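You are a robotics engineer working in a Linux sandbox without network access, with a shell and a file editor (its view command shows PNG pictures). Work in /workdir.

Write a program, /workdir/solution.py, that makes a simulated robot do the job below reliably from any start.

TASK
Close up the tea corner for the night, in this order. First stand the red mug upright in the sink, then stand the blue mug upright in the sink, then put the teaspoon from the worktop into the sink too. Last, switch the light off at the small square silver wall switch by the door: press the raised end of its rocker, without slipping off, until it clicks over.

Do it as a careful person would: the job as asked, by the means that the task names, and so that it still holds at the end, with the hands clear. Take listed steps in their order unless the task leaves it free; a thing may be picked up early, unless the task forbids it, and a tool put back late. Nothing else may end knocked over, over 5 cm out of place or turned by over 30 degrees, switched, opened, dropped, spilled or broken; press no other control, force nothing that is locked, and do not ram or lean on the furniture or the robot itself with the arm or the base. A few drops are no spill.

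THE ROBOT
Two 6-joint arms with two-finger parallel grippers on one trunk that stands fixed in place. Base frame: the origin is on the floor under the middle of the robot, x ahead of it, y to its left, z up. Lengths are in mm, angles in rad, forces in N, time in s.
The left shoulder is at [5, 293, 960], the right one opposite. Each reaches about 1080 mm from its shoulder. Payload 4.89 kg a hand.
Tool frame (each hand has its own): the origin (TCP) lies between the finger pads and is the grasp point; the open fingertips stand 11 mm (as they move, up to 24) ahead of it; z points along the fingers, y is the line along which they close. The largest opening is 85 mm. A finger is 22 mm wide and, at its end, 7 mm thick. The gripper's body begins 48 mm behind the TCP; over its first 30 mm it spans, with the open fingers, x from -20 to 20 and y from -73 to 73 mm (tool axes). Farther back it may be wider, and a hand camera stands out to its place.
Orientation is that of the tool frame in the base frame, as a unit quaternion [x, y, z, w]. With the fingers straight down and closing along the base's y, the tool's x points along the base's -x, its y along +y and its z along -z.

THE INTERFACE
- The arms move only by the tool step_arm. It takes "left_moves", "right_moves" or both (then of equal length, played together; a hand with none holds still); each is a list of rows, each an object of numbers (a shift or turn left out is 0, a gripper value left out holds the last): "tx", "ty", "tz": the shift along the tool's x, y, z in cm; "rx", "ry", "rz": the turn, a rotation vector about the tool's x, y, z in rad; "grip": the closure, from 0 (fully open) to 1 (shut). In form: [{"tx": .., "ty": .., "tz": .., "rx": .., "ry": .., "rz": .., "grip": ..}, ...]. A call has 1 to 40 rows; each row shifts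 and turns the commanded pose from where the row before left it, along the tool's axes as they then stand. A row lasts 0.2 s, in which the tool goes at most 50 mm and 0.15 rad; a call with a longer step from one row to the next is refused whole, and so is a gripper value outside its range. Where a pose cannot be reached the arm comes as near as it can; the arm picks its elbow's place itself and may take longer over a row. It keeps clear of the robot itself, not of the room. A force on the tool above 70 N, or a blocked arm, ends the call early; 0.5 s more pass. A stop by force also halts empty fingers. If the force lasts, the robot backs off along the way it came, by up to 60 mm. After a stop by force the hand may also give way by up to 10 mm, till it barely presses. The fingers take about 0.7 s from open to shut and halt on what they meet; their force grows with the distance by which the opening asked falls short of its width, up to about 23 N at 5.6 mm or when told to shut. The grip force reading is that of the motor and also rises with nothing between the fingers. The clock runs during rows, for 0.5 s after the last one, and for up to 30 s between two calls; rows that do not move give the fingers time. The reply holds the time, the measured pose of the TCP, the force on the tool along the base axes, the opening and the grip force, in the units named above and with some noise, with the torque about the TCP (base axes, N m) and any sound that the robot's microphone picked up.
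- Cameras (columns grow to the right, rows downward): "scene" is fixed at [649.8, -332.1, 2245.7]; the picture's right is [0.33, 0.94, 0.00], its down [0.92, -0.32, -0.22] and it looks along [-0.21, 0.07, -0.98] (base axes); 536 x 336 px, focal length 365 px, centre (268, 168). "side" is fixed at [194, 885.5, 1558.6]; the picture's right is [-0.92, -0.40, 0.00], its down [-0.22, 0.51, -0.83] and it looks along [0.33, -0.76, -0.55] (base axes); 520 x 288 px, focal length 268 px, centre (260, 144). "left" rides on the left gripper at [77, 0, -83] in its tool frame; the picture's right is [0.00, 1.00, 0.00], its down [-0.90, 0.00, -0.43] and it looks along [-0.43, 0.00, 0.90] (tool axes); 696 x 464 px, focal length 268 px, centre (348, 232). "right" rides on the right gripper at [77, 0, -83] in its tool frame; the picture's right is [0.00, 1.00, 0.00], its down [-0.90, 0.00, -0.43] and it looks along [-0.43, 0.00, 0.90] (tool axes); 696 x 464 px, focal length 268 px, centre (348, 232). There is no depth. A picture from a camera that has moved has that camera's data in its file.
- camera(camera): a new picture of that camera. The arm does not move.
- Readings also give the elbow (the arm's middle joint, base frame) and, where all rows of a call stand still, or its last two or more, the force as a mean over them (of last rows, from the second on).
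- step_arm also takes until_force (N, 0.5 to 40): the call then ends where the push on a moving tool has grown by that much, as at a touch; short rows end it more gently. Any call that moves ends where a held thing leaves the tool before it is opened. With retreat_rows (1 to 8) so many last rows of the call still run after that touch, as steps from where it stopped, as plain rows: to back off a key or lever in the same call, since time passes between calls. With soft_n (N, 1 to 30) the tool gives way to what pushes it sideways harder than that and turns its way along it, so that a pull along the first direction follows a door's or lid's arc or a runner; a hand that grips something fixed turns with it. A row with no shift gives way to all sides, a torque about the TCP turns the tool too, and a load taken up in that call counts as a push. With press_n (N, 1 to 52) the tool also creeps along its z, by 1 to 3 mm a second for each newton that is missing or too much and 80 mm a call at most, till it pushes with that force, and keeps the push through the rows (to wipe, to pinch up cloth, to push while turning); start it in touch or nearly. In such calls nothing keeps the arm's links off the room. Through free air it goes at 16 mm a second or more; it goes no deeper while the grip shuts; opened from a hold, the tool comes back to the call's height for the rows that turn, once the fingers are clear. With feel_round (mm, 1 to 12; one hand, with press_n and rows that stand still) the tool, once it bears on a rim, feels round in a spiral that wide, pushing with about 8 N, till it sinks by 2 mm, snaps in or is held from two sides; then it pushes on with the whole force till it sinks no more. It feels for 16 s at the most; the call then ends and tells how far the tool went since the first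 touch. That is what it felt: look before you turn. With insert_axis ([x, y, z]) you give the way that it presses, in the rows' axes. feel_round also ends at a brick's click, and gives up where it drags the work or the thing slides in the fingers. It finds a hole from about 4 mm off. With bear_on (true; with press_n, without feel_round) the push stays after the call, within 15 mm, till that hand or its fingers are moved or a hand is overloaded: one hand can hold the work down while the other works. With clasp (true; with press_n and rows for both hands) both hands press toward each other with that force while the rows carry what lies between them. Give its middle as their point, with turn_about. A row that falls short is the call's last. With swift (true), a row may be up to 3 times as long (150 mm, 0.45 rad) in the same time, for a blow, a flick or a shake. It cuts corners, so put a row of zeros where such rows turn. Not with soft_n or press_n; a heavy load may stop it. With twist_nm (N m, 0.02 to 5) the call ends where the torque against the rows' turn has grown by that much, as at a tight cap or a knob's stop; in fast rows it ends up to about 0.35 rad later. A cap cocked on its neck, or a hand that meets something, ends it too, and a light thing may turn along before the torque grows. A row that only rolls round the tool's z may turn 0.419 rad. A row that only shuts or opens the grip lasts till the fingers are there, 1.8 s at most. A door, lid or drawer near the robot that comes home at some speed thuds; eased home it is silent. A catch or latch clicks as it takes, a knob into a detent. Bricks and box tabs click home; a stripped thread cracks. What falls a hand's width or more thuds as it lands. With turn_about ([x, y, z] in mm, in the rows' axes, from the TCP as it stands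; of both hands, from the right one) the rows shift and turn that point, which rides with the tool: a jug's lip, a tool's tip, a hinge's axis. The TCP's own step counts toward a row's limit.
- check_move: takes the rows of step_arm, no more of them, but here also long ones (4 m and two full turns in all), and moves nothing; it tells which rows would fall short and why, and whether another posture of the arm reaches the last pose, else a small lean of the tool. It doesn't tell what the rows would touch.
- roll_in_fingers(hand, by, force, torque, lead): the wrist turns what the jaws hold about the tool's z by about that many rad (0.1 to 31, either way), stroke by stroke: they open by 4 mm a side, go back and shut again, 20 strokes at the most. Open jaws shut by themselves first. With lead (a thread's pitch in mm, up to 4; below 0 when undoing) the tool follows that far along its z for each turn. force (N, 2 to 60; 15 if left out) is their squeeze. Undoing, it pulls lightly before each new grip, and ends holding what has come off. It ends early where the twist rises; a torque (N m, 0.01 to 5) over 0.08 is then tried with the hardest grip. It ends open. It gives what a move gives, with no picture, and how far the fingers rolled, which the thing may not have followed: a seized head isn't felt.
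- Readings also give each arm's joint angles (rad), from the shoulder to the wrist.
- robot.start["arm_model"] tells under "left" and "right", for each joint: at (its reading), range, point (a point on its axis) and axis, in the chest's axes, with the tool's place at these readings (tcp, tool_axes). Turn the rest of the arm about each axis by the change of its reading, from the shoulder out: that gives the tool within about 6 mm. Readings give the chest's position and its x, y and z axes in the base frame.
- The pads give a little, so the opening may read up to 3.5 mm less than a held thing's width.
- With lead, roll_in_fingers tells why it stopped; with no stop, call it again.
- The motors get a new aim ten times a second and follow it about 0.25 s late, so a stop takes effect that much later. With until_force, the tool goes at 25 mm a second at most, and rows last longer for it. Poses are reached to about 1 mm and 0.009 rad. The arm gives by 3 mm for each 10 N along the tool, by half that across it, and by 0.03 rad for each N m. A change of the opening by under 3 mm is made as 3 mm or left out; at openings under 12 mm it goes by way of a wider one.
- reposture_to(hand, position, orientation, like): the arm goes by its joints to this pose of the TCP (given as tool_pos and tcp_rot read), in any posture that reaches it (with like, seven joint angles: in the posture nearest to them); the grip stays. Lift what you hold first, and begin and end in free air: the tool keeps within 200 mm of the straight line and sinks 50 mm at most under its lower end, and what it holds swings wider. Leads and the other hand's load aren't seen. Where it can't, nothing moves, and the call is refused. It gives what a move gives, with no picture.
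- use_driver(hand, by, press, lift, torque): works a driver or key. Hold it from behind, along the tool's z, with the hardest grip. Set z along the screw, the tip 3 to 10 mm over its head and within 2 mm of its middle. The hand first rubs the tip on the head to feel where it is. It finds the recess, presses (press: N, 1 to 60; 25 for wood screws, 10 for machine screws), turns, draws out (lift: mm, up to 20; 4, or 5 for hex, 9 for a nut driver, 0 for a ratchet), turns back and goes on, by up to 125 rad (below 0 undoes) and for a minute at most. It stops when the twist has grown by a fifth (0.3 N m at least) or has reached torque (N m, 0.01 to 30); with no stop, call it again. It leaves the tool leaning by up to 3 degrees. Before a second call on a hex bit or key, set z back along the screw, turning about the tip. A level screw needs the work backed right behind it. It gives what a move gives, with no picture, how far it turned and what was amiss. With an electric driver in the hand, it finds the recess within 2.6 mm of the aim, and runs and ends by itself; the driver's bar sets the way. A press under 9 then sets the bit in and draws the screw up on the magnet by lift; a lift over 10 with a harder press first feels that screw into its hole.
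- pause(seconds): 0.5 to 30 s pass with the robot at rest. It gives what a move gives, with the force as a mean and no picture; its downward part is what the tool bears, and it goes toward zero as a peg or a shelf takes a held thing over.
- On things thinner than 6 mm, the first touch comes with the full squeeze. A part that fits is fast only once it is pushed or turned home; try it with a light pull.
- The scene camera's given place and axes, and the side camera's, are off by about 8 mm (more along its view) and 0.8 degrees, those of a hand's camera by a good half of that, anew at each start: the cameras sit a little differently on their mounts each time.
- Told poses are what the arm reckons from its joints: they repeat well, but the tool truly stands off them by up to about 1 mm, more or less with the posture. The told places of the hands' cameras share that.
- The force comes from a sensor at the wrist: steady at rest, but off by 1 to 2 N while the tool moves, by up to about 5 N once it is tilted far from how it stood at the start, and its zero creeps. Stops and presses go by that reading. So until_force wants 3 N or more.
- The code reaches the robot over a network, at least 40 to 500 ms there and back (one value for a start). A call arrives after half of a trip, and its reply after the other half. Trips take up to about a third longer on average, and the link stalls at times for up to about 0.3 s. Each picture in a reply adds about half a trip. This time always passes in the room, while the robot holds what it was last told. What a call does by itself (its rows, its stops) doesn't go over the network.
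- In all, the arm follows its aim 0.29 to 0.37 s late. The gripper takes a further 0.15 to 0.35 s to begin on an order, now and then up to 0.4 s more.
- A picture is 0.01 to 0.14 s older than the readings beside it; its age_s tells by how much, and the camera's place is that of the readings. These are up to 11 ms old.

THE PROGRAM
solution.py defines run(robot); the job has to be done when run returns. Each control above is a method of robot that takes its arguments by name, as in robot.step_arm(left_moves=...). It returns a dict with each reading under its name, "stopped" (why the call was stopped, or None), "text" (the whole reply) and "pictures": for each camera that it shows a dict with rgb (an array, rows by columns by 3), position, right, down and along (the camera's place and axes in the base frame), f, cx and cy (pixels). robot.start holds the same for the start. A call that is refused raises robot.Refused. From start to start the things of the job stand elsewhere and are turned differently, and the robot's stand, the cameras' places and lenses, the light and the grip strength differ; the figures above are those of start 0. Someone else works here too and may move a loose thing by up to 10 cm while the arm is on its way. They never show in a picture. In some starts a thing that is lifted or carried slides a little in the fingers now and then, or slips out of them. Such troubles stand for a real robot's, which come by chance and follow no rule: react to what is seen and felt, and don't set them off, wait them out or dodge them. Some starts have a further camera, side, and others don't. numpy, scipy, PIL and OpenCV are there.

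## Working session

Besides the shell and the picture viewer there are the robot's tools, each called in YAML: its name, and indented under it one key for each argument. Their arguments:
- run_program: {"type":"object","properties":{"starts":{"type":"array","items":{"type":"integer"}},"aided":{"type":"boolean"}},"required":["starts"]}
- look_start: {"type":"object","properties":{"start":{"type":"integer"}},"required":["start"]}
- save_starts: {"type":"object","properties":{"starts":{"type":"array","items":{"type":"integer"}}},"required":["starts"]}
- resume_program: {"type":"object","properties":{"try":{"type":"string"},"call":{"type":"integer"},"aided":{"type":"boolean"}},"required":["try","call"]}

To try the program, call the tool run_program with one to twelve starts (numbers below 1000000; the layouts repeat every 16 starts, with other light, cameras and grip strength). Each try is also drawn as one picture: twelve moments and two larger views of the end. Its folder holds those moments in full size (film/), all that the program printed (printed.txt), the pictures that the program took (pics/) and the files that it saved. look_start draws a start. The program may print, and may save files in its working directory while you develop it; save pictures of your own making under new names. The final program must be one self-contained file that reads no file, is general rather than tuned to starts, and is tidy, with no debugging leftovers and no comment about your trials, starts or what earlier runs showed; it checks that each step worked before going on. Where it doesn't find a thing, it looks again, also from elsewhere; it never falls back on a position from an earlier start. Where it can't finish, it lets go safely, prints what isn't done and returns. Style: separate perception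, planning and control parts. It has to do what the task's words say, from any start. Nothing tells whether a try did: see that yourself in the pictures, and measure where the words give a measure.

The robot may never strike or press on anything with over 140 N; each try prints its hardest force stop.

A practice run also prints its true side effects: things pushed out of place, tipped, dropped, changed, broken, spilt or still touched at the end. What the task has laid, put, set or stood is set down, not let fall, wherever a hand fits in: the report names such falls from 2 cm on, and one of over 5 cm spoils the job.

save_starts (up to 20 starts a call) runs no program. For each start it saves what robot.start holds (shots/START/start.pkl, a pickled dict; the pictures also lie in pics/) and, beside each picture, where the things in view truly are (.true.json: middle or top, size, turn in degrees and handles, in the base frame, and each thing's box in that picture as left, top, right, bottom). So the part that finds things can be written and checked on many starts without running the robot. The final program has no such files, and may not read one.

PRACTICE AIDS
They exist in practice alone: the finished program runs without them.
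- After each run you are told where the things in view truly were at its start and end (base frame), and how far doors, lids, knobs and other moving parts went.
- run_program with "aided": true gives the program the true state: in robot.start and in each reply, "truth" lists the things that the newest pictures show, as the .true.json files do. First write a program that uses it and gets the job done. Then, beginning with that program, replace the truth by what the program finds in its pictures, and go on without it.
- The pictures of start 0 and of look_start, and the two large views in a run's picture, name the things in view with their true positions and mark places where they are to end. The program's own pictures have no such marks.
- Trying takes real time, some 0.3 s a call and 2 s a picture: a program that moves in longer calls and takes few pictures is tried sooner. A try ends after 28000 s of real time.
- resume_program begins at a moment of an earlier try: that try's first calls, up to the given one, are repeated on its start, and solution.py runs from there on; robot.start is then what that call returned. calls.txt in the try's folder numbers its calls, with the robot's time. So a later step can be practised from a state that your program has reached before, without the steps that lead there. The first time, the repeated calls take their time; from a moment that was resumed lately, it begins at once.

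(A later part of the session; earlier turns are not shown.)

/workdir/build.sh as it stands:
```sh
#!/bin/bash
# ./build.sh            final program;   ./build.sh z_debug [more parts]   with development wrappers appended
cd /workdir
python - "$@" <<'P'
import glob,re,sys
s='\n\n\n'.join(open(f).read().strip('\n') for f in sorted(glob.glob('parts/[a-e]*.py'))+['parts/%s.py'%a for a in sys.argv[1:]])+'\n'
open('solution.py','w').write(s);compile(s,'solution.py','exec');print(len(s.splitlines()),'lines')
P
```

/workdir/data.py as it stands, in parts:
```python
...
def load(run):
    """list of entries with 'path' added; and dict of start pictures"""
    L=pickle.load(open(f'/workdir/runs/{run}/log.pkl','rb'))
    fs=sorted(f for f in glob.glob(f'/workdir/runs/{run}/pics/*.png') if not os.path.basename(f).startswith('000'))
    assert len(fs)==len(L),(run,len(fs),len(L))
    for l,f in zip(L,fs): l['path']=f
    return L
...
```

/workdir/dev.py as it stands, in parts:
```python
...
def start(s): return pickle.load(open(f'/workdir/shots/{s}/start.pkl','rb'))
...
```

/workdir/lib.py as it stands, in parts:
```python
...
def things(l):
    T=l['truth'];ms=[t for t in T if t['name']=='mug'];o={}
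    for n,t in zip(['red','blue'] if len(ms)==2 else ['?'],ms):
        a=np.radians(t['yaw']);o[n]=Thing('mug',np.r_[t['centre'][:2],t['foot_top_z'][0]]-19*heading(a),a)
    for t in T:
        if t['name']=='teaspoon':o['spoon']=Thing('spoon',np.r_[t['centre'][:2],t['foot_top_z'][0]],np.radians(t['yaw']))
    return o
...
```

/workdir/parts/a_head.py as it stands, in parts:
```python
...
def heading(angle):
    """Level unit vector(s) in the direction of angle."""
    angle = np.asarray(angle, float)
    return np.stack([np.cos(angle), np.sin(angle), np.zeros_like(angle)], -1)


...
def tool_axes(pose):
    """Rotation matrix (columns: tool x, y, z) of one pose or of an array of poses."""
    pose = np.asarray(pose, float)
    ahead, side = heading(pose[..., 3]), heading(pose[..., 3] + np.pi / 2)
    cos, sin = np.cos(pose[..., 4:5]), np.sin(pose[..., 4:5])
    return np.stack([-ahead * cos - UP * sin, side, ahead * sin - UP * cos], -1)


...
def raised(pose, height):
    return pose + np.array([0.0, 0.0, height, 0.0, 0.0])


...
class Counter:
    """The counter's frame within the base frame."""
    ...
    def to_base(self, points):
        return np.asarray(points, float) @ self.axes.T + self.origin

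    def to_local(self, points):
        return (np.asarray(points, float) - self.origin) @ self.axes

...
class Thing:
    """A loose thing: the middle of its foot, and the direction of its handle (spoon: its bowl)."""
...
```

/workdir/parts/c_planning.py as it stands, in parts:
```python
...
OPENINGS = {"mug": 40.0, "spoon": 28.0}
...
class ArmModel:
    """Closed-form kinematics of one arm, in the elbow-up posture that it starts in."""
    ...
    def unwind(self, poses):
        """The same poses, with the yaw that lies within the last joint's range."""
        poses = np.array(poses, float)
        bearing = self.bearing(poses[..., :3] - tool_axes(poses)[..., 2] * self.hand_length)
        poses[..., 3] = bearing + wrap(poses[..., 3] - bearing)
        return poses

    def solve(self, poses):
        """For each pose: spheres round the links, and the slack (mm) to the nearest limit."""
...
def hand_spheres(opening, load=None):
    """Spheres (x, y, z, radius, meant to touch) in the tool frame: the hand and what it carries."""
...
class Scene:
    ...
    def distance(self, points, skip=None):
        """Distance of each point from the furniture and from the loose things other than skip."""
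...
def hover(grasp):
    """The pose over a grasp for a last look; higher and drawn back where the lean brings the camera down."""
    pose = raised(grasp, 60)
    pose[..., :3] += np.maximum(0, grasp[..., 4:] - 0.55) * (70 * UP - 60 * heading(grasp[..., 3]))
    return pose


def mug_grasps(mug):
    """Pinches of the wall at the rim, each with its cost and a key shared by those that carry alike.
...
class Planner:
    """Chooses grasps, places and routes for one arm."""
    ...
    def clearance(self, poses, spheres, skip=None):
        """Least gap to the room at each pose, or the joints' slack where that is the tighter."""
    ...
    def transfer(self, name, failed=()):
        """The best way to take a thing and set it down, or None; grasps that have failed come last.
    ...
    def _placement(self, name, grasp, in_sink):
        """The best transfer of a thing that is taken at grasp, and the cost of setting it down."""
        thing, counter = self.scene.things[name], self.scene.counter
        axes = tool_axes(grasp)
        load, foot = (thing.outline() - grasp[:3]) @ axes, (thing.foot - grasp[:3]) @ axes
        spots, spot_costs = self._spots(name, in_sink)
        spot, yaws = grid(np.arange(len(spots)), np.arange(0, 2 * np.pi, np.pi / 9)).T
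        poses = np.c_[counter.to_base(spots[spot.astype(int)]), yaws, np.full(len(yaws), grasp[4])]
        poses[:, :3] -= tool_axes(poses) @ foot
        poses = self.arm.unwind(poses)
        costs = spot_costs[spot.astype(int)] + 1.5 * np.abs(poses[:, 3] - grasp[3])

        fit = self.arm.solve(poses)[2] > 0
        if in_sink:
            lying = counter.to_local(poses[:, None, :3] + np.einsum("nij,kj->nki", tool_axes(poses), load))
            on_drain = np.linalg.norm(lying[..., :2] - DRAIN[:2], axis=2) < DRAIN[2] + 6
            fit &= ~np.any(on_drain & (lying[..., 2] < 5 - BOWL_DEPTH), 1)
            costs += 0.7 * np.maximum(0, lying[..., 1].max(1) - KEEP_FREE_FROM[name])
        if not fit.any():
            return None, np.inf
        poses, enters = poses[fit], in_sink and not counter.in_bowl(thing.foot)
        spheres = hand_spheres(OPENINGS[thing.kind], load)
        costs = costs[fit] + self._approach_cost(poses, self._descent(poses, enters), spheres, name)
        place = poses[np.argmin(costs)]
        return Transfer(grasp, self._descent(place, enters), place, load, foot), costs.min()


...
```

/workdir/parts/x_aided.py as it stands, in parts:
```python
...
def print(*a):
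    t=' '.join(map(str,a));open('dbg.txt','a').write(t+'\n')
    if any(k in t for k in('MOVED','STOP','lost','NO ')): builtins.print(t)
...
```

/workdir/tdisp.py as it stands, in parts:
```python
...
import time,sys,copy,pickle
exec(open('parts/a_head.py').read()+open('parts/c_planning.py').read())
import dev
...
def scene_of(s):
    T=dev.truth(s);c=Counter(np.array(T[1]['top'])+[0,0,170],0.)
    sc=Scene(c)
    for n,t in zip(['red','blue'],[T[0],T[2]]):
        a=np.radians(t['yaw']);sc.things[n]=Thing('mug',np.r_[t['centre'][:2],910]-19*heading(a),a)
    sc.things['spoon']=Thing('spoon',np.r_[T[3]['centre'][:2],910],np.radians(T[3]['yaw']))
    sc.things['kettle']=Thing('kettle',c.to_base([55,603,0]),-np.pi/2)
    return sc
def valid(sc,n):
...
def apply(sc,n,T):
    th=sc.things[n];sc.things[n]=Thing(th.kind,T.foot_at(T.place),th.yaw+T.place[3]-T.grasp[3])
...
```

View /workdir/viz/sheet.png

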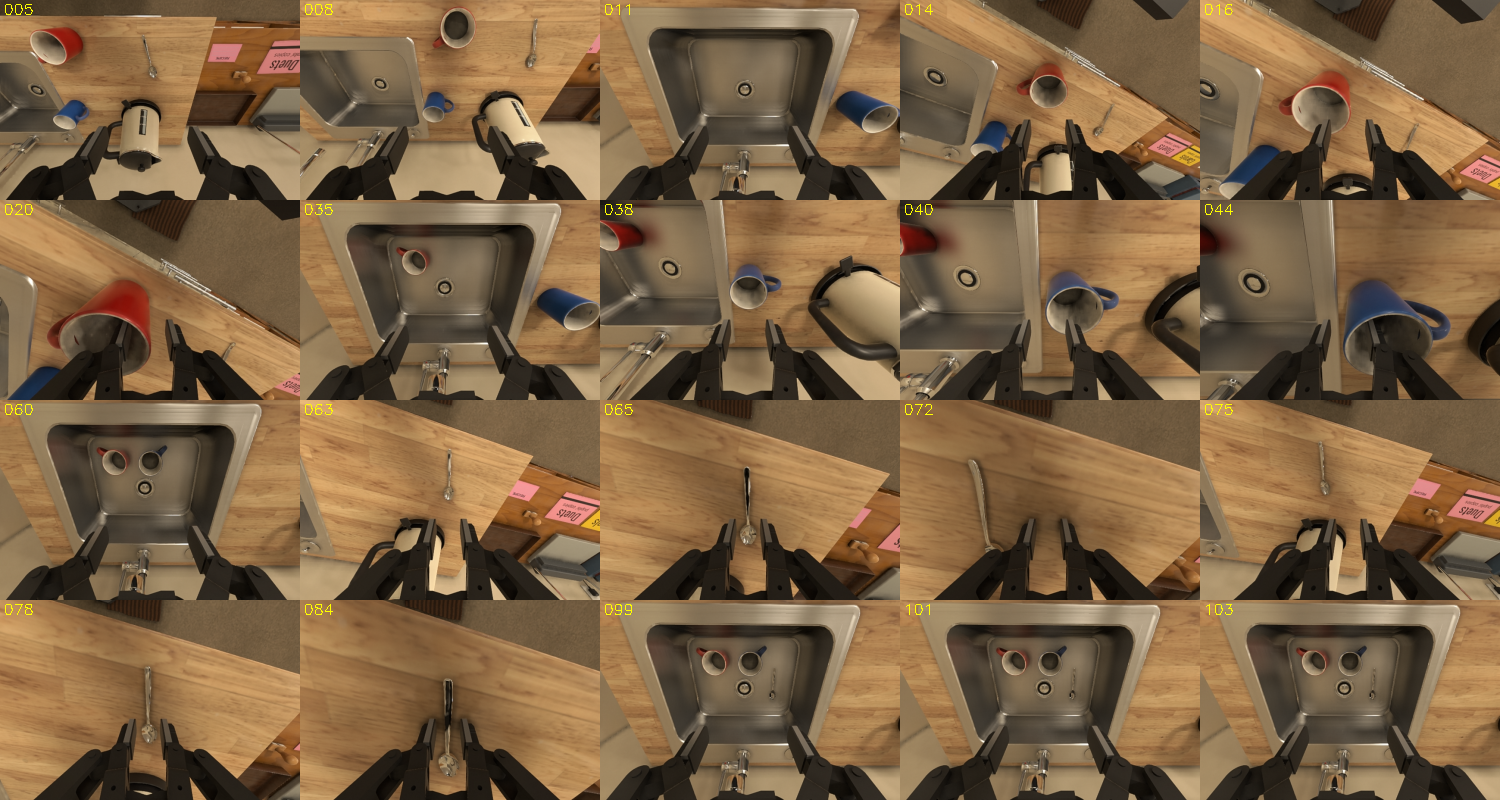

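View /workdir/viz/last76.png

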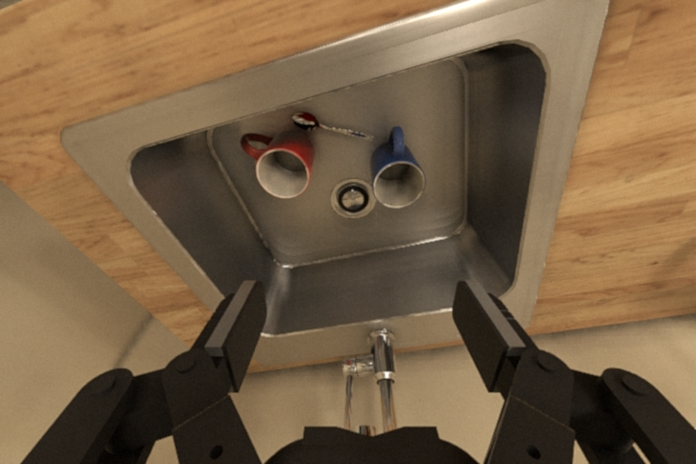

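```bash
cd /workdir && cat > tseq.py <<'E'
"""Offline: whole sequences with noise and one displaced thing. usage: tseq.py layouts n seed"""
import sys
exec(open('tdisp.py').read().split("if __name__")[0])
cases=[]
for s in eval(sys.argv[1]):
    t0=time.time();gaps=[];relays=0
    for k in range(int(sys.argv[2])):
        rng=np.random.default_rng([s,k,int(sys.argv[3])]);sc=scene_of(s);P=Planner(ArmModel(dev.start(s),'left'),sc)
        sc.counter=Counter(sc.counter.origin+rng.normal(0,1.5,3),rng.normal(0,.004))
        for t in sc.things.values(): t.foot=t.foot+np.r_[rng.normal(0,2,2),0];t.foot[2]=sc.counter.top;t.yaw+=rng.normal(0,.06)
        moved=('red','blue','blue','spoon')[k%4]
        for n in('red','blue','spoon'):
            th=sc.things[n]
            for _ in range(20*(n==moved)):
                sc.things[n]=Thing(th.kind,th.foot+rng.uniform(60,100)*heading(rng.uniform(0,6.3)),th.yaw+rng.normal(0,.1))
                if valid(sc,n): break
                sc.things[n]=th
            for hop in range(3):
                T=P.transfer(n)
                if T is None: break
                sp=hand_spheres(OPENINGS[th.kind],T.load);gaps.append(P.clearance(T.place,sp[sp[:,4]==0],n)[0]);apply(sc,n,T)
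                sc.things[n].foot[:2]+=rng.normal(0,2,2)
                if T.place[2]<880: break
                relays+=1
            if T is None or T.place[2]>880:
                print('FAIL',s,k,n,'moved',moved,{a:(sc.counter.to_local(b.foot).round().tolist(),round(57.3*b.yaw)) for a,b in sc.things.items() if a!='kettle'},flush=True)
                cases.append((s,n,'SEQ',{k:(t.kind,t.foot,t.yaw) for k,t in sc.things.items()}));break
    print('layout',s,'%.0f s'%(time.time()-t0),'relays',relays,'gap min %.0f p10 %.0f'%(min(gaps),np.percentile(gaps,10)),flush=True)
pickle.dump(cases,open('cache/seq_%d.pkl'%eval(sys.argv[1])[0],'wb'))
E
export OMP_NUM_THREADS=1 OPENBLAS_NUM_THREADS=1; (timeout 560 python tseq.py "range(0,16,2)" 28 0 > o1.txt 2>&1 & timeout 560 python tseq.py "range(1,16,2)" 28 0 > o2.txt 2>&1; wait); cat o1.txt o2.txt
```

```text
layout 0 42 s relays 0 gap min 23 p10 23
layout 2 44 s relays 0 gap min 22 p10 23
layout 4 59 s relays 0 gap min 13 p10 21
layout 6 53 s relays 0 gap min 22 p10 23
layout 8 38 s relays 0 gap min 22 p10 23
layout 10 53 s relays 1 gap min 6 p10 17
FAIL 12 19 spoon moved spoon {'red': ([-90.0, -73.0, -170.0], -144), 'blue': ([-32.0, 81.0, -170.0], 162), 'spoon': ([-228.0, 351.0, 0.0], 160)}
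layout 12 72 s relays 5 gap min 8 p10 11
layout 14 53 s relays 0 gap min 24 p10 25
layout 1 48 s relays 0 gap min 23 p10 23
layout 3 40 s relays 0 gap min 23 p10 25
layout 5 55 s relays 0 gap min 22 p10 27
layout 7 43 s relays 0 gap min 23 p10 23
layout 9 35 s relays 0 gap min 23 p10 28
layout 11 40 s relays 0 gap min 23 p10 26
layout 13 39 s relays 0 gap min 23 p10 27
layout 15 41 s relays 1 gap min 22 p10 23
```

```bash
cd /workdir && cat > t12.py <<'E'
import sys
exec(open('tdisp.py').read().replace("open('parts/c_planning.py').read()","open('parts/c_planning.py').read().replace('costs += 0.7 * np.max','costs += WK * np.max')").split("if __name__")[0])
s=int(sys.argv[1])
for WK in (0.7,1.5,3):
  for k in range(3):
    rng=np.random.default_rng([s,k]);sc=scene_of(s);P=Planner(ArmModel(dev.start(s),'left'),sc)
    sc.counter=Counter(sc.counter.origin+rng.normal(0,1.5,3),rng.normal(0,.004));o=[]
    for t in sc.things.values(): t.foot=t.foot+np.r_[rng.normal(0,2,2),0];t.foot[2]=sc.counter.top;t.yaw+=rng.normal(0,.06)
    for n in('red','blue','spoon'):
        T=P.transfer(n);sp=hand_spheres(OPENINGS[sc.things[n].kind],T.load)
        g=[P.clearance(p,sp[sp[:,4]==0],n)[0] for p in(T.grasp,T.place)]+[min(P.clearance(np.array(T.descent),sp,n))];apply(sc,n,T)
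        o.append('%s %s lean %.2f gaps %s'%(n,sc.counter.to_local(sc.things[n].foot)[:2].round(),T.grasp[4],np.round(g)))
    print(WK,' | '.join(o))
E
export OMP_NUM_THREADS=1 OPENBLAS_NUM_THREADS=1; python t12.py 12 > o1.txt & python t12.py 10 > o2.txt; wait; cat o1.txt; echo; cat o2.txt
```

```text
0.7 red [-90. -75.] lean 0.38 gaps [108.  35.  23.] | blue [-10.  85.] lean 0.20 gaps [30. 37. 30.] | spoon [-110.   25.] lean -0.20 gaps [34. 11. 11.]
0.7 red [-90. -75.] lean 0.38 gaps [108.  35.  23.] | blue [-10.  85.] lean 0.20 gaps [28. 37. 30.] | spoon [-110.    5.] lean 0.00 gaps [54. 12. 10.]
0.7 red [-90. -75.] lean 0.38 gaps [108.  35.  23.] | blue [-10.  85.] lean 0.20 gaps [31. 37. 30.] | spoon [-110.   25.] lean -0.20 gaps [32. 11. 11.]
1.5 red [-90. -75.] lean 0.38 gaps [108.  35.  23.] | blue [-70.  25.] lean 0.70 gaps [59. 14. 15.] | spoon [-30. 145.] lean 0.00 gaps [54. 15. 17.]
1.5 red [-90. -75.] lean 0.38 gaps [108.  35.  23.] | blue [-90.  25.] lean 0.55 gaps [12. 38. 23.] | spoon [-30. 125.] lean 0.00 gaps [54. 14. 19.]
1.5 red [-90. -75.] lean 0.38 gaps [108.  35.  23.] | blue [-70.  25.] lean 0.70 gaps [53. 14. 15.] | spoon [-30. 145.] lean 0.00 gaps [54. 15. 17.]
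3 red [-90. -75.] lean 0.38 gaps [108.  35.  23.] | blue [-70.  25.] lean 0.70 gaps [59. 14. 15.] | spoon [-30. 145.] lean 0.00 gaps [54. 15. 17.]
3 red [-90. -75.] lean 0.38 gaps [108.  35.  23.] | blue [-90.  25.] lean 0.55 gaps [12. 38. 23.] | spoon [-30. 125.] lean 0.00 gaps [54. 14. 19.]
3 red [-90. -75.] lean 0.38 gaps [108.  35.  23.] | blue [-70.  25.] lean 0.70 gaps [53. 14. 15.] | spoon [-30. 145.] lean 0.00 gaps [54. 15. 17.]

0.7 red [-90. -95.] lean 0.38 gaps [100.  35.  30.] | blue [-110.    5.] lean 0.38 gaps [22. 37. 25.] | spoon [ 10. 125.] lean 0.00 gaps [54. 27. 29.]
0.7 red [-90. -95.] lean 0.38 gaps [108.  35.  30.] | blue [-70.   5.] lean 0.38 gaps [29. 37. 25.] | spoon [-10. 125.] lean 0.00 gaps [54. 24. 26.]
0.7 red [-90. -95.] lean 0.38 gaps [108.  35.  30.] | blue [-110.    5.] lean 0.38 gaps [28. 37. 25.] | spoon [ 10. 125.] lean 0.00 gaps [54. 27. 29.]
1.5 red [-90. -95.] lean 0.38 gaps [100.  35.  30.] | blue [-110.    5.] lean 0.38 gaps [22. 37. 25.] | spoon [ 10. 125.] lean 0.00 gaps [54. 27. 29.]
1.5 red [-90. -95.] lean 0.38 gaps [108.  35.  30.] | blue [-70.   5.] lean 0.38 gaps [29. 37. 25.] | spoon [-10. 125.] lean 0.00 gaps [54. 24. 26.]
1.5 red [-90. -95.] lean 0.38 gaps [108.  35.  30.] | blue [-110.    5.] lean 0.38 gaps [28. 37. 25.] | spoon [ 10. 125.] lean 0.00 gaps [54. 27. 29.]
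3 red [-90. -95.] lean 0.38 gaps [100.  35.  30.] | blue [-110.    5.] lean 0.38 gaps [22. 37. 25.] | spoon [ 10. 125.] lean 0.00 gaps [54. 27. 29.]
3 red [-90. -95.] lean 0.38 gaps [108.  35.  30.] | blue [-70.   5.] lean 0.38 gaps [29. 37. 25.] | spoon [-10. 125.] lean 0.00 gaps [54. 24. 26.]
3 red [-90. -95.] lean 0.38 gaps [108.  35.  30.] | blue [-110.    5.] lean 0.38 gaps [28. 37. 25.] | spoon [ 10. 125.] lean 0.00 gaps [54. 27. 29.]
```

```bash
cd /workdir && export OMP_NUM_THREADS=1 OPENBLAS_NUM_THREADS=1; timeout 560 python tseq.py "[12]" 160 1 > o1.txt 2>&1 &
cd /workdir; sleep 3; sed -i 's/costs += 0.7 \* np.maximum(0, lying/costs += 1.5 * np.maximum(0, lying/' parts/c_planning.py; OMP_NUM_THREADS=1 OPENBLAS_NUM_THREADS=1 timeout 560 python tseq.py "[12]" 160 1 > o2.txt 2>&1; wait; cat o1.txt; echo; cat o2.txt
```

```text
FAIL 12 31 spoon moved spoon {'red': ([-91.0, -75.0, -170.0], -144), 'blue': ([-30.0, 85.0, -170.0], 168), 'spoon': ([-228.0, 350.0, 0.0], 160)}
FAIL 12 32 spoon moved red {'red': ([-89.0, -73.0, -170.0], -144), 'blue': ([-29.0, 82.0, -170.0], 168), 'spoon': ([-229.0, 349.0, 0.0], 160)}
FAIL 12 60 spoon moved red {'red': ([-89.0, -74.0, -170.0], -144), 'blue': ([-32.0, 84.0, -170.0], 168), 'spoon': ([-228.0, 347.0, 0.0], 160)}
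FAIL 12 68 spoon moved red {'red': ([-89.0, -74.0, -170.0], -144), 'blue': ([-29.0, 85.0, -170.0], 168), 'spoon': ([-229.0, 446.0, 0.0], 160)}
FAIL 12 83 spoon moved spoon {'red': ([-88.0, -74.0, -170.0], -144), 'blue': ([-31.0, 83.0, -170.0], 168), 'spoon': ([-231.0, 350.0, 0.0], 160)}
FAIL 12 147 spoon moved spoon {'red': ([-92.0, -74.0, -170.0], -144), 'blue': ([-29.0, 84.0, -170.0], 162), 'spoon': ([-231.0, 351.0, 0.0], 160)}
layout 12 404 s relays 29 gap min 6 p10 12

layout 12 385 s relays 7 gap min 11 p10 14
```

```bash
cd /workdir && python - <<'E'
s=open('tseq.py').read()
s=s.replace("        moved=(","""        sc.counter=Counter(np.array([rng.choice([711,761,811,811]),rng.choice([-105,-155,-205,-205]),910])+rng.normal(0,1.5,3),rng.normal(0,.004))
        sc.things={'kettle':Thing('kettle',sc.counter.to_base([55,603,0]),-np.pi/2)}
        for n,(xr,yr) in dict(red=((-280,-100),(320,570)),blue=((-80,150),(315,400)),spoon=((-290,-70),(290,670))).items():
            while True:
                sc.things[n]=Thing('spoon' if n=='spoon' else 'mug',sc.counter.to_base([rng.uniform(*xr),rng.uniform(*yr),0]),rng.uniform(-3.14,3.14))
                if valid(sc,n) and all(np.linalg.norm(sc.things[n].foot-t.foot)>115 for a,t in sc.things.items() if a!=n): break
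        moved=(""").replace("print('FAIL',s,k,n,","print('FAIL',s,k,sc.counter.origin.round(),n,").replace("cache/seq_","cache/rnd_").replace("cases.append((s,n,'SEQ',","cases.append((s,n,sc.counter.origin,")
open('trnd.py','w').write(s)
E
export OMP_NUM_THREADS=1 OPENBLAS_NUM_THREADS=1; (timeout 570 python trnd.py "[0]" 230 0 > o1.txt 2>&1 & timeout 570 python trnd.py "[1]" 230 0 > o2.txt 2>&1; wait); cat o1.txt o2.txt
```

```text
FAIL 0 26 [ 814. -106.  911.] blue moved blue {'red': ([-109.0, -113.0, -170.0], 102), 'blue': ([220.0, 415.0, 0.0], 183), 'spoon': ([-180.0, 307.0, 0.0], 42)}
FAIL 0 62 [ 809. -106.  910.] blue moved blue {'red': ([-89.0, -114.0, -170.0], 84), 'blue': ([239.0, 420.0, 0.0], 127), 'spoon': ([-270.0, 629.0, 0.0], -87)}
FAIL 0 113 [ 760. -204.  913.] blue moved blue {'red': ([-69.0, -74.0, -170.0], -150), 'blue': ([214.0, 415.0, 0.0], -166), 'spoon': ([-111.0, 344.0, 0.0], 120)}
FAIL 0 149 [ 761. -104.  910.] blue moved blue {'red': ([-93.0, -95.0, -170.0], -130), 'blue': ([207.0, 448.0, 0.0], 95), 'spoon': ([-101.0, 323.0, 0.0], -37)}
FAIL 0 210 [ 810. -205.  910.] blue moved blue {'red': ([-91.0, -75.0, -170.0], -24), 'blue': ([216.0, 423.0, 0.0], -70), 'spoon': ([-150.0, 567.0, 0.0], 50)}
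layout 0 413 s relays 4 gap min 7 p10 23
FAIL 1 133 [ 813. -205.  908.] blue moved blue {'red': ([-93.0, -77.0, -170.0], -60), 'blue': ([137.0, 447.0, 0.0], -15), 'spoon': ([-265.0, 397.0, 0.0], -114)}
FAIL 1 229 [ 758. -206.  912.] blue moved blue {'red': ([-92.0, -95.0, -170.0], -24), 'blue': ([215.0, 401.0, 0.0], 32), 'spoon': ([-115.0, 597.0, 0.0], 25)}
layout 1 437 s relays 3 gap min 6 p10 22
```

```bash
cd /workdir && cat > tfail2.py <<'E'
import sys;sys.argv=sys.argv[:1]
exec(open('tdisp.py').read().split("if __name__")[0])
import glob
def cases():
  for f in sorted(glob.glob('cache/rnd_*.pkl')+glob.glob('cache/fail_*.pkl')):
    for s,n,w,th in pickle.load(open(f,'rb')):
        sc=scene_of(s)
        if not isinstance(w,str): sc.counter=Counter(w,0.)
        sc.things={k:Thing(*v) for k,v in th.items()};yield Planner(ArmModel(dev.start(s),'left'),sc),n
if __name__=='__main__':
  for P,n in cases():
    sc=P.scene;t=sc.things[n]
    g,c,fam=zip(*mug_grasps(t));g=P.arm.unwind(g)
    sp=hand_spheres(40);G=np.array([P.clearance(g,sp[sp[:,4]==0],n),P.clearance(raised(g,30),sp,n),P.clearance(hover(g),sp,n)]);gap=G.min(0)
    i=np.argmax(gap);k=np.argmin(G[:,i]);q=[g,raised(g,30),hover(g)][k][i:i+1];links,lr,sl=P.arm.solve(q);hand=q[:,None,:3]+np.einsum('nij,kj->nki',tool_axes(q),sp[:,:3]);A=np.concatenate([hand,links],1)
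    d=sc.distance(A,n)[0]-np.r_[sp[:,3],lr];j=np.argmin(d)
    print(sc.counter.origin[:2].round(),sc.counter.to_local(t.foot)[:2].round(),round(57.3*t.yaw),'ok',(gap>2).sum(),'best',G[:,i].round(),g[i,3:],'slack %.0f'%sl[0],'tight',sp[j,:4] if j<len(sp) else 'link%d'%(j-len(sp)),sc.counter.to_local(A[0,j]).round())
E
python tfail2.py
```

```text
[ 811. -155.] [229. 384.] -143 ok 0 best [-4. -4. -6.] [0.86 0.95] slack -6 tight link8 [  5. 379. 271.]
[ 811. -155.] [212. 414.] -157 ok 0 best [-1. -1.  7.] [0.4  0.95] slack 77 tight link8 [-37. 499. 159.]
[ 761. -155.] [202. 425.] -156 ok 0 best [-1. -1. 17.] [0.11 0.95] slack 122 tight link8 [-41. 502. 156.]
[ 814. -106.] [218. 417.] 183 ok 0 best [-5. -5. 15.] [0.36 0.95] slack 88 tight link8 [-40. 504. 158.]
[ 809. -106.] [237. 421.] 127 ok 0 best [ -6. -12. -15.] [0.64 0.82] slack -15 tight link8 [ 37. 413. 276.]
[ 760. -204.] [215. 414.] -166 ok 0 best [-1. -1. -4.] [0.77 0.95] slack -4 tight link8 [ 35. 381. 270.]
[ 761. -104.] [206. 449.] 95 ok 0 best [ 2. 14. 11.] [-0.95  0.2 ] slack 24 tight link7 [-11. 582. 309.]
[ 810. -205.] [212. 425.] -70 ok 0 best [ -7.  -7. -10.] [0.87 0.95] slack -10 tight link8 [ -8. 418. 274.]
[ 813. -205.] [136. 447.] -15 ok 0 best [ 2.  2. -1.] [0.36 0.7 ] slack 75 tight [  0.    51.33 -70.    20.  ] [ 76. 444. 215.]
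[ 758. -206.] [215. 401.] 32 ok 0 best [-3. -3. 20.] [0.67 0.95] slack 10 tight link8 [ 40. 395. 174.]
```

```bash
cd /workdir && cat > t3.py <<'E'
exec(open('tfail2.py').read().split("if __name__=='__main__':\n  for P")[0])
for L in ([.1,.3,.46,.62,.76,.88],[1.02],[1.1]):
    LEANS=np.array(L);print(L,end=' ')
    for P,n in cases():
        T=P.transfer(n);sp=hand_spheres(40)
        print(None if T is None else '%.2f/%.0f'%(T.grasp[4],P.clearance(T.grasp,sp[sp[:,4]==0],n)[0]),end=' ')
    print()
E
python t3.py
```

```text
[0.1, 0.3, 0.46, 0.62, 0.76, 0.88] None None None None None None None None None None 
[1.02] None 1.02/3 None None None None None None None None 
[1.1] None None None 1.10/3 None None None None None None 
```

```bash
cd /workdir && ./build.sh && diff solution.py keep_v3_final.py; cp solution.py keep_v4_final.py
```

```text
1510 lines
1058c1058
<             costs += 1.5 * np.maximum(0, lying[..., 1].max(1) - KEEP_FREE_FROM[name])
---
>             costs += 0.7 * np.maximum(0, lying[..., 1].max(1) - KEEP_FREE_FROM[name])
```

run_program:
  starts: [92,108,124,140,156,172,90,106,84,100,85,79]

```text
start 92: the program ran to its end; ended at 180 s after 91 calls; force stops 0; side effects: none; picture: runs/022_start92/film.png
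truly, at the start (base frame, mm): mug middle [542.0, 128.0, 957.0], turned -55.0 degrees; sink bowl inside top [811.0, -205.0, 740.0], turned -90.0 degrees; mug middle [885.0, 173.0, 957.0], turned 164.0 degrees; teaspoon middle [646.0, 464.0, 917.0], turned 156.0 degrees; door light switch rocker middle [610.0, -936.0, 1243.0], turned to 7.0 degrees (shut -7.0, open 7.0)
truly, at the end (base frame, mm): mug middle [708.0, -295.0, 787.0], turned -139.0 degrees; sink bowl inside top [811.0, -205.0, 740.0], turned -90.0 degrees; mug middle [759.0, -176.0, 787.0], turned 20.0 degrees; teaspoon middle [803.0, -61.0, 747.0], turned 160.0 degrees; door light switch rocker middle [610.0, -936.0, 1243.0], turned to -7.0 degrees (shut -7.0, open 7.0)
truly, parts that move: door light switch rocker turns from -7 (shut) to 7 (open) degrees: 7 at the start, -7 to 7 on the way, -7 at the end; kettle lid turns from 0 (shut) to 82 (open) degrees: -0 at the start, -0 to -0 on the way, -0 at the end; kettle switch turns from 0 (shut) to 14 (open) degrees: 0 at the start, 0 to 0 on the way, 0 at the end; tap spout turns from 0 (shut) to 60 (open) degrees: 0 at the start, 0 to 0 on the way, 0 at the end; tap lever turns from 0 (shut) to 40 (open) degrees: 0 at the start, 0 to 0 on the way, 0 at the end; top tea counter drawer slides from 0 (shut) to 475 (open) mm: 0 at the start, 0 to 0 on the way, 0 at the end; second tea counter drawer slides from 0 (shut) to 475 (open) mm: 0 at the start, 0 to 0 on the way, 0 at the end; left tea counter sink cupboard door turns from 0 (shut) to 94 (open) degrees: 0 at the start, 0 to 0 on the way, 0 at the end
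Both mugs stand in the sink, the teaspoon lies in it, and the light is off.

start 108: the program ran to its end; ended at 172 s after 93 calls; force stops 0; side effects: none; picture: runs/022_start108/film.png
truly, at the start (base frame, mm): mug middle [542.0, 128.0, 957.0], turned -55.0 degrees; sink bowl inside top [811.0, -205.0, 740.0], turned -90.0 degrees; mug middle [885.0, 173.0, 957.0], turned 164.0 degrees; teaspoon middle [646.0, 464.0, 917.0], turned 156.0 degrees; door light switch rocker middle [610.0, -936.0, 1243.0], turned to 7.0 degrees (shut -7.0, open 7.0)
truly, at the end (base frame, mm): mug middle [710.0, -294.0, 787.0], turned -139.0 degrees; sink bowl inside top [811.0, -205.0, 740.0], turned -90.0 degrees; mug middle [760.0, -175.0, 787.0], turned 18.0 degrees; teaspoon middle [800.0, -58.0, 747.0], turned 159.0 degrees; door light switch rocker middle [610.0, -936.0, 1243.0], turned to -7.0 degrees (shut -7.0, open 7.0)
truly, parts that move: door light switch rocker turns from -7 (shut) to 7 (open) degrees: 7 at the start, -7 to 7 on the way, -7 at the end; kettle lid turns from 0 (shut) to 82 (open) degrees: -0 at the start, -0 to -0 on the way, -0 at the end; kettle switch turns from 0 (shut) to 14 (open) degrees: 0 at the start, 0 to 0 on the way, 0 at the end; tap spout turns from 0 (shut) to 60 (open) degrees: 0 at the start, 0 to 0 on the way, 0 at the end; tap lever turns from 0 (shut) to 40 (open) degrees: 0 at the start, 0 to 0 on the way, 0 at the end; top tea counter drawer slides from 0 (shut) to 475 (open) mm: 0 at the start, 0 to 0 on the way, 0 at the end; left tea counter sink cupboard door turns from 0 (shut) to 94 (open) degrees: 0 at the start, 0 to 0 on the way, 0 at the end; second tea counter drawer slides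 from 0 (shut) to 475 (open) mm: 0 at the start, 0 to 0 on the way, 0 at the end
Both mugs stand in the sink, the teaspoon lies in it, and the light is off.

start 124: the program ran to its end; ended at 172 s after 92 calls; force stops 0; side effects: none; picture: runs/022_start124/film.png
truly, at the start (base frame, mm): mug middle [542.0, 128.0, 957.0], turned -55.0 degrees; sink bowl inside top [811.0, -205.0, 740.0], turned -90.0 degrees; mug middle [885.0, 173.0, 957.0], turned 164.0 degrees; teaspoon middle [646.0, 464.0, 917.0], turned 156.0 degrees; door light switch rocker middle [610.0, -936.0, 1243.0], turned to 7.0 degrees (shut -7.0, open 7.0)
truly, at the end (base frame, mm): mug middle [708.0, -294.0, 787.0], turned -139.0 degrees; sink bowl inside top [811.0, -205.0, 740.0], turned -90.0 degrees; mug middle [759.0, -175.0, 787.0], turned 25.0 degrees; teaspoon middle [782.0, -62.0, 747.0], turned 160.0 degrees; door light switch rocker middle [610.0, -936.0, 1243.0], turned to -7.0 degrees (shut -7.0, open 7.0)
truly, parts that move: door light switch rocker turns from -7 (shut) to 7 (open) degrees: 7 at the start, -7 to 7 on the way, -7 at the end; kettle lid turns from 0 (shut) to 82 (open) degrees: -0 at the start, -0 to -0 on the way, -0 at the end; kettle switch turns from 0 (shut) to 14 (open) degrees: 0 at the start, 0 to 0 on the way, 0 at the end; tap spout turns from 0 (shut) to 60 (open) degrees: 0 at the start, 0 to 0 on the way, 0 at the end; tap lever turns from 0 (shut) to 40 (open) degrees: 0 at the start, 0 to 0 on the way, 0 at the end; top tea counter drawer slides from 0 (shut) to 475 (open) mm: 0 at the start, 0 to 0 on the way, 0 at the end; second tea counter drawer slides from 0 (shut) to 475 (open) mm: 0 at the start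, 0 to 0 on the way, 0 at the end; left tea counter sink cupboard door turns from 0 (shut) to 94 (open) degrees: 0 at the start, 0 to 0 on the way, 0 at the end
Both mugs stand in the sink, the teaspoon lies in it, and the light is off.

start 140: the program ran to its end; ended at 171 s after 92 calls; force stops 0; side effects: none; picture: runs/022_start140/film.png
truly, at the start (base frame, mm): mug middle [542.0, 128.0, 957.0], turned -55.0 degrees; sink bowl inside top [811.0, -205.0, 740.0], turned -90.0 degrees; mug middle [885.0, 173.0, 957.0], turned 164.0 degrees; teaspoon middle [646.0, 464.0, 917.0], turned 156.0 degrees; door light switch rocker middle [610.0, -936.0, 1243.0], turned to 7.0 degrees (shut -7.0, open 7.0)
truly, at the end (base frame, mm): mug middle [707.0, -293.0, 787.0], turned -139.0 degrees; sink bowl inside top [811.0, -205.0, 740.0], turned -90.0 degrees; mug middle [756.0, -173.0, 787.0], turned 27.0 degrees; teaspoon middle [780.0, -80.0, 747.0], turned -141.0 degrees; door light switch rocker middle [610.0, -936.0, 1243.0], turned to -7.0 degrees (shut -7.0, open 7.0)
truly, parts that move: door light switch rocker turns from -7 (shut) to 7 (open) degrees: 7 at the start, -7 to 7 on the way, -7 at the end; kettle lid turns from 0 (shut) to 82 (open) degrees: -0 at the start, -0 to -0 on the way, -0 at the end; kettle switch turns from 0 (shut) to 14 (open) degrees: 0 at the start, 0 to 0 on the way, 0 at the end; tap spout turns from 0 (shut) to 60 (open) degrees: 0 at the start, 0 to 0 on the way, 0 at the end; tap lever turns from 0 (shut) to 40 (open) degrees: 0 at the start, 0 to 0 on the way, 0 at the end; top tea counter drawer slides from 0 (shut) to 475 (open) mm: 0 at the start, 0 to 0 on the way, 0 at the end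; left tea counter sink cupboard door turns from 0 (shut) to 94 (open) degrees: 0 at the start, 0 to 0 on the way, 0 at the end; second tea counter drawer slides from 0 (shut) to 475 (open) mm: 0 at the start, 0 to 0 on the way, 0 at the end
Both mugs stand in the sink, the teaspoon lies in it, and the light is off.

start 156: the program ran to its end; ended at 188 s after 98 calls; force stops 0; side effects: none; picture: runs/022_start156/film.png
truly, at the start (base frame, mm): mug middle [542.0, 128.0, 957.0], turned -55.0 degrees; sink bowl inside top [811.0, -205.0, 740.0], turned -90.0 degrees; mug middle [885.0, 173.0, 957.0], turned 164.0 degrees; teaspoon middle [646.0, 464.0, 917.0], turned 156.0 degrees; door light switch rocker middle [610.0, -936.0, 1243.0], turned to 7.0 degrees (shut -7.0, open 7.0)
truly, at the end (base frame, mm): mug middle [708.0, -294.0, 787.0], turned -142.0 degrees; sink bowl inside top [811.0, -205.0, 740.0], turned -90.0 degrees; mug middle [759.0, -175.0, 787.0], turned 24.0 degrees; teaspoon middle [782.0, -62.0, 747.0], turned 160.0 degrees; door light switch rocker middle [610.0, -936.0, 1243.0], turned to -7.0 degrees (shut -7.0, open 7.0)
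truly, parts that move: door light switch rocker turns from -7 (shut) to 7 (open) degrees: 7 at the start, -7 to 7 on the way, -7 at the end; kettle lid turns from 0 (shut) to 82 (open) degrees: -0 at the start, -0 to -0 on the way, -0 at the end; kettle switch turns from 0 (shut) to 14 (open) degrees: 0 at the start, 0 to 0 on the way, 0 at the end; tap spout turns from 0 (shut) to 60 (open) degrees: 0 at the start, 0 to 0 on the way, 0 at the end; tap lever turns from 0 (shut) to 40 (open) degrees: 0 at the start, 0 to 0 on the way, 0 at the end; top tea counter drawer slides from 0 (shut) to 475 (open) mm: 0 at the start, 0 to 0 on the way, 0 at the end; second tea counter drawer slides from 0 (shut) to 475 (open) mm: 0 at the start, 0 to 0 on the way, 0 at the end; left tea counter sink cupboard door turns from 0 (shut) to 94 (open) degrees: 0 at the start, 0 to 0 on the way, 0 at the end
Both mugs stand in the sink, the teaspoon lies in it, and the light is off.

start 172: the program ran to its end; ended at 178 s after 94 calls; force stops 0; side effects: none; picture: runs/022_start172/film.png
truly, at the start (base frame, mm): mug middle [542.0, 128.0, 957.0], turned -55.0 degrees; sink bowl inside top [811.0, -205.0, 740.0], turned -90.0 degrees; mug middle [885.0, 173.0, 957.0], turned 164.0 degrees; teaspoon middle [646.0, 464.0, 917.0], turned 156.0 degrees; door light switch rocker middle [610.0, -936.0, 1243.0], turned to 7.0 degrees (shut -7.0, open 7.0)
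truly, at the end (base frame, mm): mug middle [709.0, -294.0, 787.0], turned -139.0 degrees; sink bowl inside top [811.0, -205.0, 740.0], turned -90.0 degrees; mug middle [759.0, -175.0, 787.0], turned 25.0 degrees; teaspoon middle [780.0, -60.0, 747.0], turned 160.0 degrees; door light switch rocker middle [610.0, -936.0, 1243.0], turned to -7.0 degrees (shut -7.0, open 7.0)
truly, parts that move: door light switch rocker turns from -7 (shut) to 7 (open) degrees: 7 at the start, -7 to 7 on the way, -7 at the end; kettle lid turns from 0 (shut) to 82 (open) degrees: -0 at the start, -0 to -0 on the way, -0 at the end; kettle switch turns from 0 (shut) to 14 (open) degrees: 0 at the start, 0 to 0 on the way, 0 at the end; tap spout turns from 0 (shut) to 60 (open) degrees: 0 at the start, 0 to 0 on the way, 0 at the end; tap lever turns from 0 (shut) to 40 (open) degrees: 0 at the start, 0 to 0 on the way, 0 at the end; top tea counter drawer slides from 0 (shut) to 475 (open) mm: 0 at the start, 0 to 0 on the way, 0 at the end; left tea counter sink cupboard door turns from 0 (shut) to 94 (open) degrees: 0 at the start, 0 to 0 on the way, 0 at the end; second tea counter drawer slides from 0 (shut) to 475 (open) mm: 0 at the start, 0 to 0 on the way, 0 at the end
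Both mugs stand in the sink, the teaspoon lies in it, and the light is off.

start 90: the program ran to its end; ended at 197 s after 96 calls; force stops 0; side effects: none; picture: runs/022_start90/film.png
truly, at the start (base frame, mm): mug middle [672.0, 178.0, 957.0], turned -6.0 degrees; sink bowl inside top [811.0, -155.0, 740.0], turned -90.0 degrees; mug middle [931.0, 183.0, 957.0], turned -143.0 degrees; teaspoon middle [659.0, 290.0, 917.0], turned 1.0 degrees; door light switch rocker middle [610.0, -886.0, 1243.0], turned to 7.0 degrees (shut -7.0, open 7.0)
truly, at the end (base frame, mm): mug middle [732.0, -266.0, 787.0], turned -54.0 degrees; sink bowl inside top [811.0, -155.0, 740.0], turned -90.0 degrees; mug middle [709.0, -137.0, 787.0], turned 64.0 degrees; teaspoon middle [799.0, -30.0, 747.0], turned 0.0 degrees; door light switch rocker middle [610.0, -886.0, 1243.0], turned to -7.0 degrees (shut -7.0, open 7.0)
truly, parts that move: door light switch rocker turns from -7 (shut) to 7 (open) degrees: 7 at the start, -7 to 7 on the way, -7 at the end; kettle lid turns from 0 (shut) to 82 (open) degrees: -0 at the start, -0 to -0 on the way, -0 at the end; kettle switch turns from 0 (shut) to 14 (open) degrees: 0 at the start, 0 to 0 on the way, 0 at the end; tap spout turns from 0 (shut) to 60 (open) degrees: 0 at the start, 0 to 0 on the way, 0 at the end; tap lever turns from 0 (shut) to 40 (open) degrees: 0 at the start, 0 to 0 on the way, 0 at the end; top tea counter drawer slides from 0 (shut) to 475 (open) mm: 0 at the start, 0 to 0 on the way, 0 at the end; second tea counter drawer slides from 0 (shut) to 475 (open) mm: 0 at the start, 0 to 0 on the way, 0 at the end; right tea counter sink cupboard door turns from 0 (shut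) to 94 (open) degrees: 0 at the start, 0 to 0 on the way, 0 at the end
Both mugs stand in the sink, the teaspoon lies in it, and the light is off.

start 106: the program ran to its end; ended at 167 s after 91 calls; force stops 0; side effects: none; picture: runs/022_start106/film.png
truly, at the start (base frame, mm): mug middle [672.0, 178.0, 957.0], turned -6.0 degrees; sink bowl inside top [811.0, -155.0, 740.0], turned -90.0 degrees; mug middle [931.0, 183.0, 957.0], turned -143.0 degrees; teaspoon middle [659.0, 290.0, 917.0], turned 1.0 degrees; door light switch rocker middle [610.0, -886.0, 1243.0], turned to 7.0 degrees (shut -7.0, open 7.0)
truly, at the end (base frame, mm): mug middle [710.0, -266.0, 787.0], turned -128.0 degrees; sink bowl inside top [811.0, -155.0, 740.0], turned -90.0 degrees; mug middle [730.0, -139.0, 787.0], turned 127.0 degrees; teaspoon middle [804.0, -31.0, 747.0], turned 0.0 degrees; door light switch rocker middle [610.0, -886.0, 1243.0], turned to -7.0 degrees (shut -7.0, open 7.0)
truly, parts that move: door light switch rocker turns from -7 (shut) to 7 (open) degrees: 7 at the start, -7 to 7 on the way, -7 at the end; kettle lid turns from 0 (shut) to 82 (open) degrees: -0 at the start, -0 to -0 on the way, -0 at the end; kettle switch turns from 0 (shut) to 14 (open) degrees: 0 at the start, 0 to 0 on the way, 0 at the end; tap spout turns from 0 (shut) to 60 (open) degrees: 0 at the start, 0 to 0 on the way, 0 at the end; tap lever turns from 0 (shut) to 40 (open) degrees: 0 at the start, 0 to 0 on the way, 0 at the end; top tea counter drawer slides from 0 (shut) to 475 (open) mm: 0 at the start, 0 to 0 on the way, 0 at the end; second tea counter drawer slides from 0 (shut) to 475 (open) mm: 0 at the start, 0 to 0 on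 the way, 0 at the end; right tea counter sink cupboard door turns from 0 (shut) to 94 (open) degrees: 0 at the start, 0 to 0 on the way, 0 at the end
Both mugs stand in the sink, the teaspoon lies in it, and the light is off.

start 84: the program ran to its end; ended at 172 s after 93 calls; force stops 0; side effects: none; picture: runs/022_start84/film.png
truly, at the start (base frame, mm): mug middle [517.0, 363.0, 957.0], turned 164.0 degrees; sink bowl inside top [761.0, -205.0, 740.0], turned -90.0 degrees; mug middle [879.0, 123.0, 957.0], turned 103.0 degrees; teaspoon middle [498.0, 89.0, 917.0], turned 68.0 degrees; door light switch rocker middle [560.0, -936.0, 1243.0], turned to 7.0 degrees (shut -7.0, open 7.0)
truly, at the end (base frame, mm): mug middle [670.0, -306.0, 787.0], turned 93.0 degrees; sink bowl inside top [761.0, -205.0, 740.0], turned -90.0 degrees; mug middle [689.0, -190.0, 787.0], turned -24.0 degrees; teaspoon middle [753.0, -81.0, 747.0], turned 160.0 degrees; door light switch rocker middle [560.0, -936.0, 1243.0], turned to -7.0 degrees (shut -7.0, open 7.0)
truly, parts that move: door light switch rocker turns from -7 (shut) to 7 (open) degrees: 7 at the start, -7 to 7 on the way, -7 at the end; kettle lid turns from 0 (shut) to 82 (open) degrees: -0 at the start, -0 to -0 on the way, -0 at the end; kettle switch turns from 0 (shut) to 14 (open) degrees: 0 at the start, 0 to 0 on the way, 0 at the end; tap spout turns from 0 (shut) to 60 (open) degrees: 0 at the start, 0 to 0 on the way, 0 at the end; tap lever turns from 0 (shut) to 40 (open) degrees: 0 at the start, 0 to 0 on the way, 0 at the end; top tea counter drawer slides from 0 (shut) to 475 (open) mm: 0 at the start, 0 to 0 on the way, 0 at the end; second tea counter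 drawer slides from 0 (shut) to 475 (open) mm: 0 at the start, 0 to 0 on the way, 0 at the end; right tea counter sink cupboard door turns from 0 (shut) to 94 (open) degrees: 0 at the start, 0 to 0 on the way, 0 at the end
Both mugs stand in the sink, the teaspoon lies in it, and the light is off.

start 100: the program ran to its end; ended at 203 s after 96 calls; force stops 0; side effects: none; picture: runs/022_start100/film.png
truly, at the start (base frame, mm): mug middle [517.0, 363.0, 957.0], turned 164.0 degrees; sink bowl inside top [761.0, -205.0, 740.0], turned -90.0 degrees; mug middle [879.0, 123.0, 957.0], turned 103.0 degrees; teaspoon middle [498.0, 89.0, 917.0], turned 68.0 degrees; door light switch rocker middle [560.0, -936.0, 1243.0], turned to 7.0 degrees (shut -7.0, open 7.0)
truly, at the end (base frame, mm): mug middle [669.0, -306.0, 787.0], turned 94.0 degrees; sink bowl inside top [761.0, -205.0, 740.0], turned -90.0 degrees; mug middle [686.0, -189.0, 787.0], turned -24.0 degrees; teaspoon middle [750.0, -79.0, 747.0], turned 1.0 degrees; door light switch rocker middle [560.0, -936.0, 1243.0], turned to -7.0 degrees (shut -7.0, open 7.0)
truly, parts that move: door light switch rocker turns from -7 (shut) to 7 (open) degrees: 7 at the start, -7 to 7 on the way, -7 at the end; kettle lid turns from 0 (shut) to 82 (open) degrees: -0 at the start, -0 to -0 on the way, -0 at the end; kettle switch turns from 0 (shut) to 14 (open) degrees: 0 at the start, 0 to 0 on the way, 0 at the end; tap spout turns from 0 (shut) to 60 (open) degrees: 0 at the start, 0 to 0 on the way, 0 at the end; tap lever turns from 0 (shut) to 40 (open) degrees: 0 at the start, 0 to 0 on the way, 0 at the end; top tea counter drawer slides from 0 (shut) to 475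 (open) mm: 0 at the start, 0 to 0 on the way, 0 at the end; second tea counter drawer slides from 0 (shut) to 475 (open) mm: 0 at the start, 0 to 0 on the way, 0 at the end; right tea counter sink cupboard door turns from 0 (shut) to 94 (open) degrees: 0 at the start, 0 to 0 on the way, 0 at the end
Both mugs stand in the sink, the teaspoon lies in it, and the light is off.

start 85: the program ran to its end; ended at 171 s after 92 calls; force stops 0; side effects: none; picture: runs/022_start85/film.png
truly, at the start (base frame, mm): mug middle [547.0, 215.0, 957.0], turned 76.0 degrees; sink bowl inside top [811.0, -155.0, 740.0], turned -90.0 degrees; mug middle [942.0, 176.0, 957.0], turned 73.0 degrees; teaspoon middle [549.0, 388.0, 917.0], turned 156.0 degrees; door light switch rocker middle [610.0, -886.0, 1243.0], turned to 7.0 degrees (shut -7.0, open 7.0)
truly, at the end (base frame, mm): mug middle [740.0, -258.0, 787.0], turned -20.0 degrees; sink bowl inside top [811.0, -155.0, 740.0], turned -90.0 degrees; mug middle [738.0, -138.0, 787.0], turned -23.0 degrees; teaspoon middle [801.0, -29.0, 747.0], turned 160.0 degrees; door light switch rocker middle [610.0, -886.0, 1243.0], turned to -7.0 degrees (shut -7.0, open 7.0)
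truly, parts that move: door light switch rocker turns from -7 (shut) to 7 (open) degrees: 7 at the start, -7 to 7 on the way, -7 at the end; kettle lid turns from 0 (shut) to 82 (open) degrees: -0 at the start, -0 to -0 on the way, -0 at the end; kettle switch turns from 0 (shut) to 14 (open) degrees: 0 at the start, 0 to 0 on the way, 0 at the end; tap spout turns from 0 (shut) to 60 (open) degrees: 0 at the start, 0 to 0 on the way, 0 at the end; tap lever turns from 0 (shut) to 40 (open) degrees: 0 at the start, 0 to 0 on the way, 0 at the end; top tea counter drawer slides from 0 (shut) to 475 (open) mm: 0 at the start, 0 to 0 on the way, 0 at the end; right tea counter sink cupboard door turns from 0 (shut) to 94 (open) degrees: 0 at the start, 0 to 0 on the way, 0 at the end; second tea counter drawer slides from 0 (shut) to 475 (open) mm: 0 at the start, 0 to 0 on the way, 0 at the end
Both mugs stand in the sink, the teaspoon lies in it, and the light is off.

start 79: the program ran to its end; ended at 180 s after 97 calls; force stops 0; side effects: none; picture: runs/022_start79/film.png
truly, at the start (base frame, mm): mug middle [587.0, 179.0, 957.0], turned -113.0 degrees; sink bowl inside top [761.0, -155.0, 740.0], turned -90.0 degrees; mug middle [894.0, 180.0, 957.0], turned -170.0 degrees; teaspoon middle [688.0, 247.0, 917.0], turned 89.0 degrees; door light switch rocker middle [560.0, -886.0, 1243.0], turned to 7.0 degrees (shut -7.0, open 7.0)
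truly, at the end (base frame, mm): mug middle [682.0, -266.0, 787.0], turned -126.0 degrees; sink bowl inside top [761.0, -155.0, 740.0], turned -90.0 degrees; mug middle [681.0, -136.0, 787.0], turned 65.0 degrees; teaspoon middle [750.0, -31.0, 747.0], turned -180.0 degrees; door light switch rocker middle [560.0, -886.0, 1243.0], turned to -7.0 degrees (shut -7.0, open 7.0)
truly, parts that move: door light switch rocker turns from -7 (shut) to 7 (open) degrees: 7 at the start, -7 to 7 on the way, -7 at the end; kettle lid turns from 0 (shut) to 82 (open) degrees: -0 at the start, -0 to -0 on the way, -0 at the end; kettle switch turns from 0 (shut) to 14 (open) degrees: 0 at the start, 0 to 0 on the way, 0 at the end; tap spout turns from 0 (shut) to 60 (open) degrees: 0 at the start, 0 to 0 on the way, 0 at the end; tap lever turns from 0 (shut) to 40 (open) degrees: 0 at the start, 0 to 0 on the way, 0 at the end; top tea counter drawer slides from 0 (shut) to 475 (open) mm: 0 at the start, 0 to 0 on the way, 0 at the end; second tea counter drawer slides from 0 (shut) to 475 (open) mm: 0 at the start, 0 to 0 on the way, 0 at the end; left tea counter sink cupboard door turns from 0 (shut) to 94 (open) degrees: 0 at the start, 0 to 0 on the way, 0 at the end
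Both mugs stand in the sink, the teaspoon lies in it, and the light is off.
```

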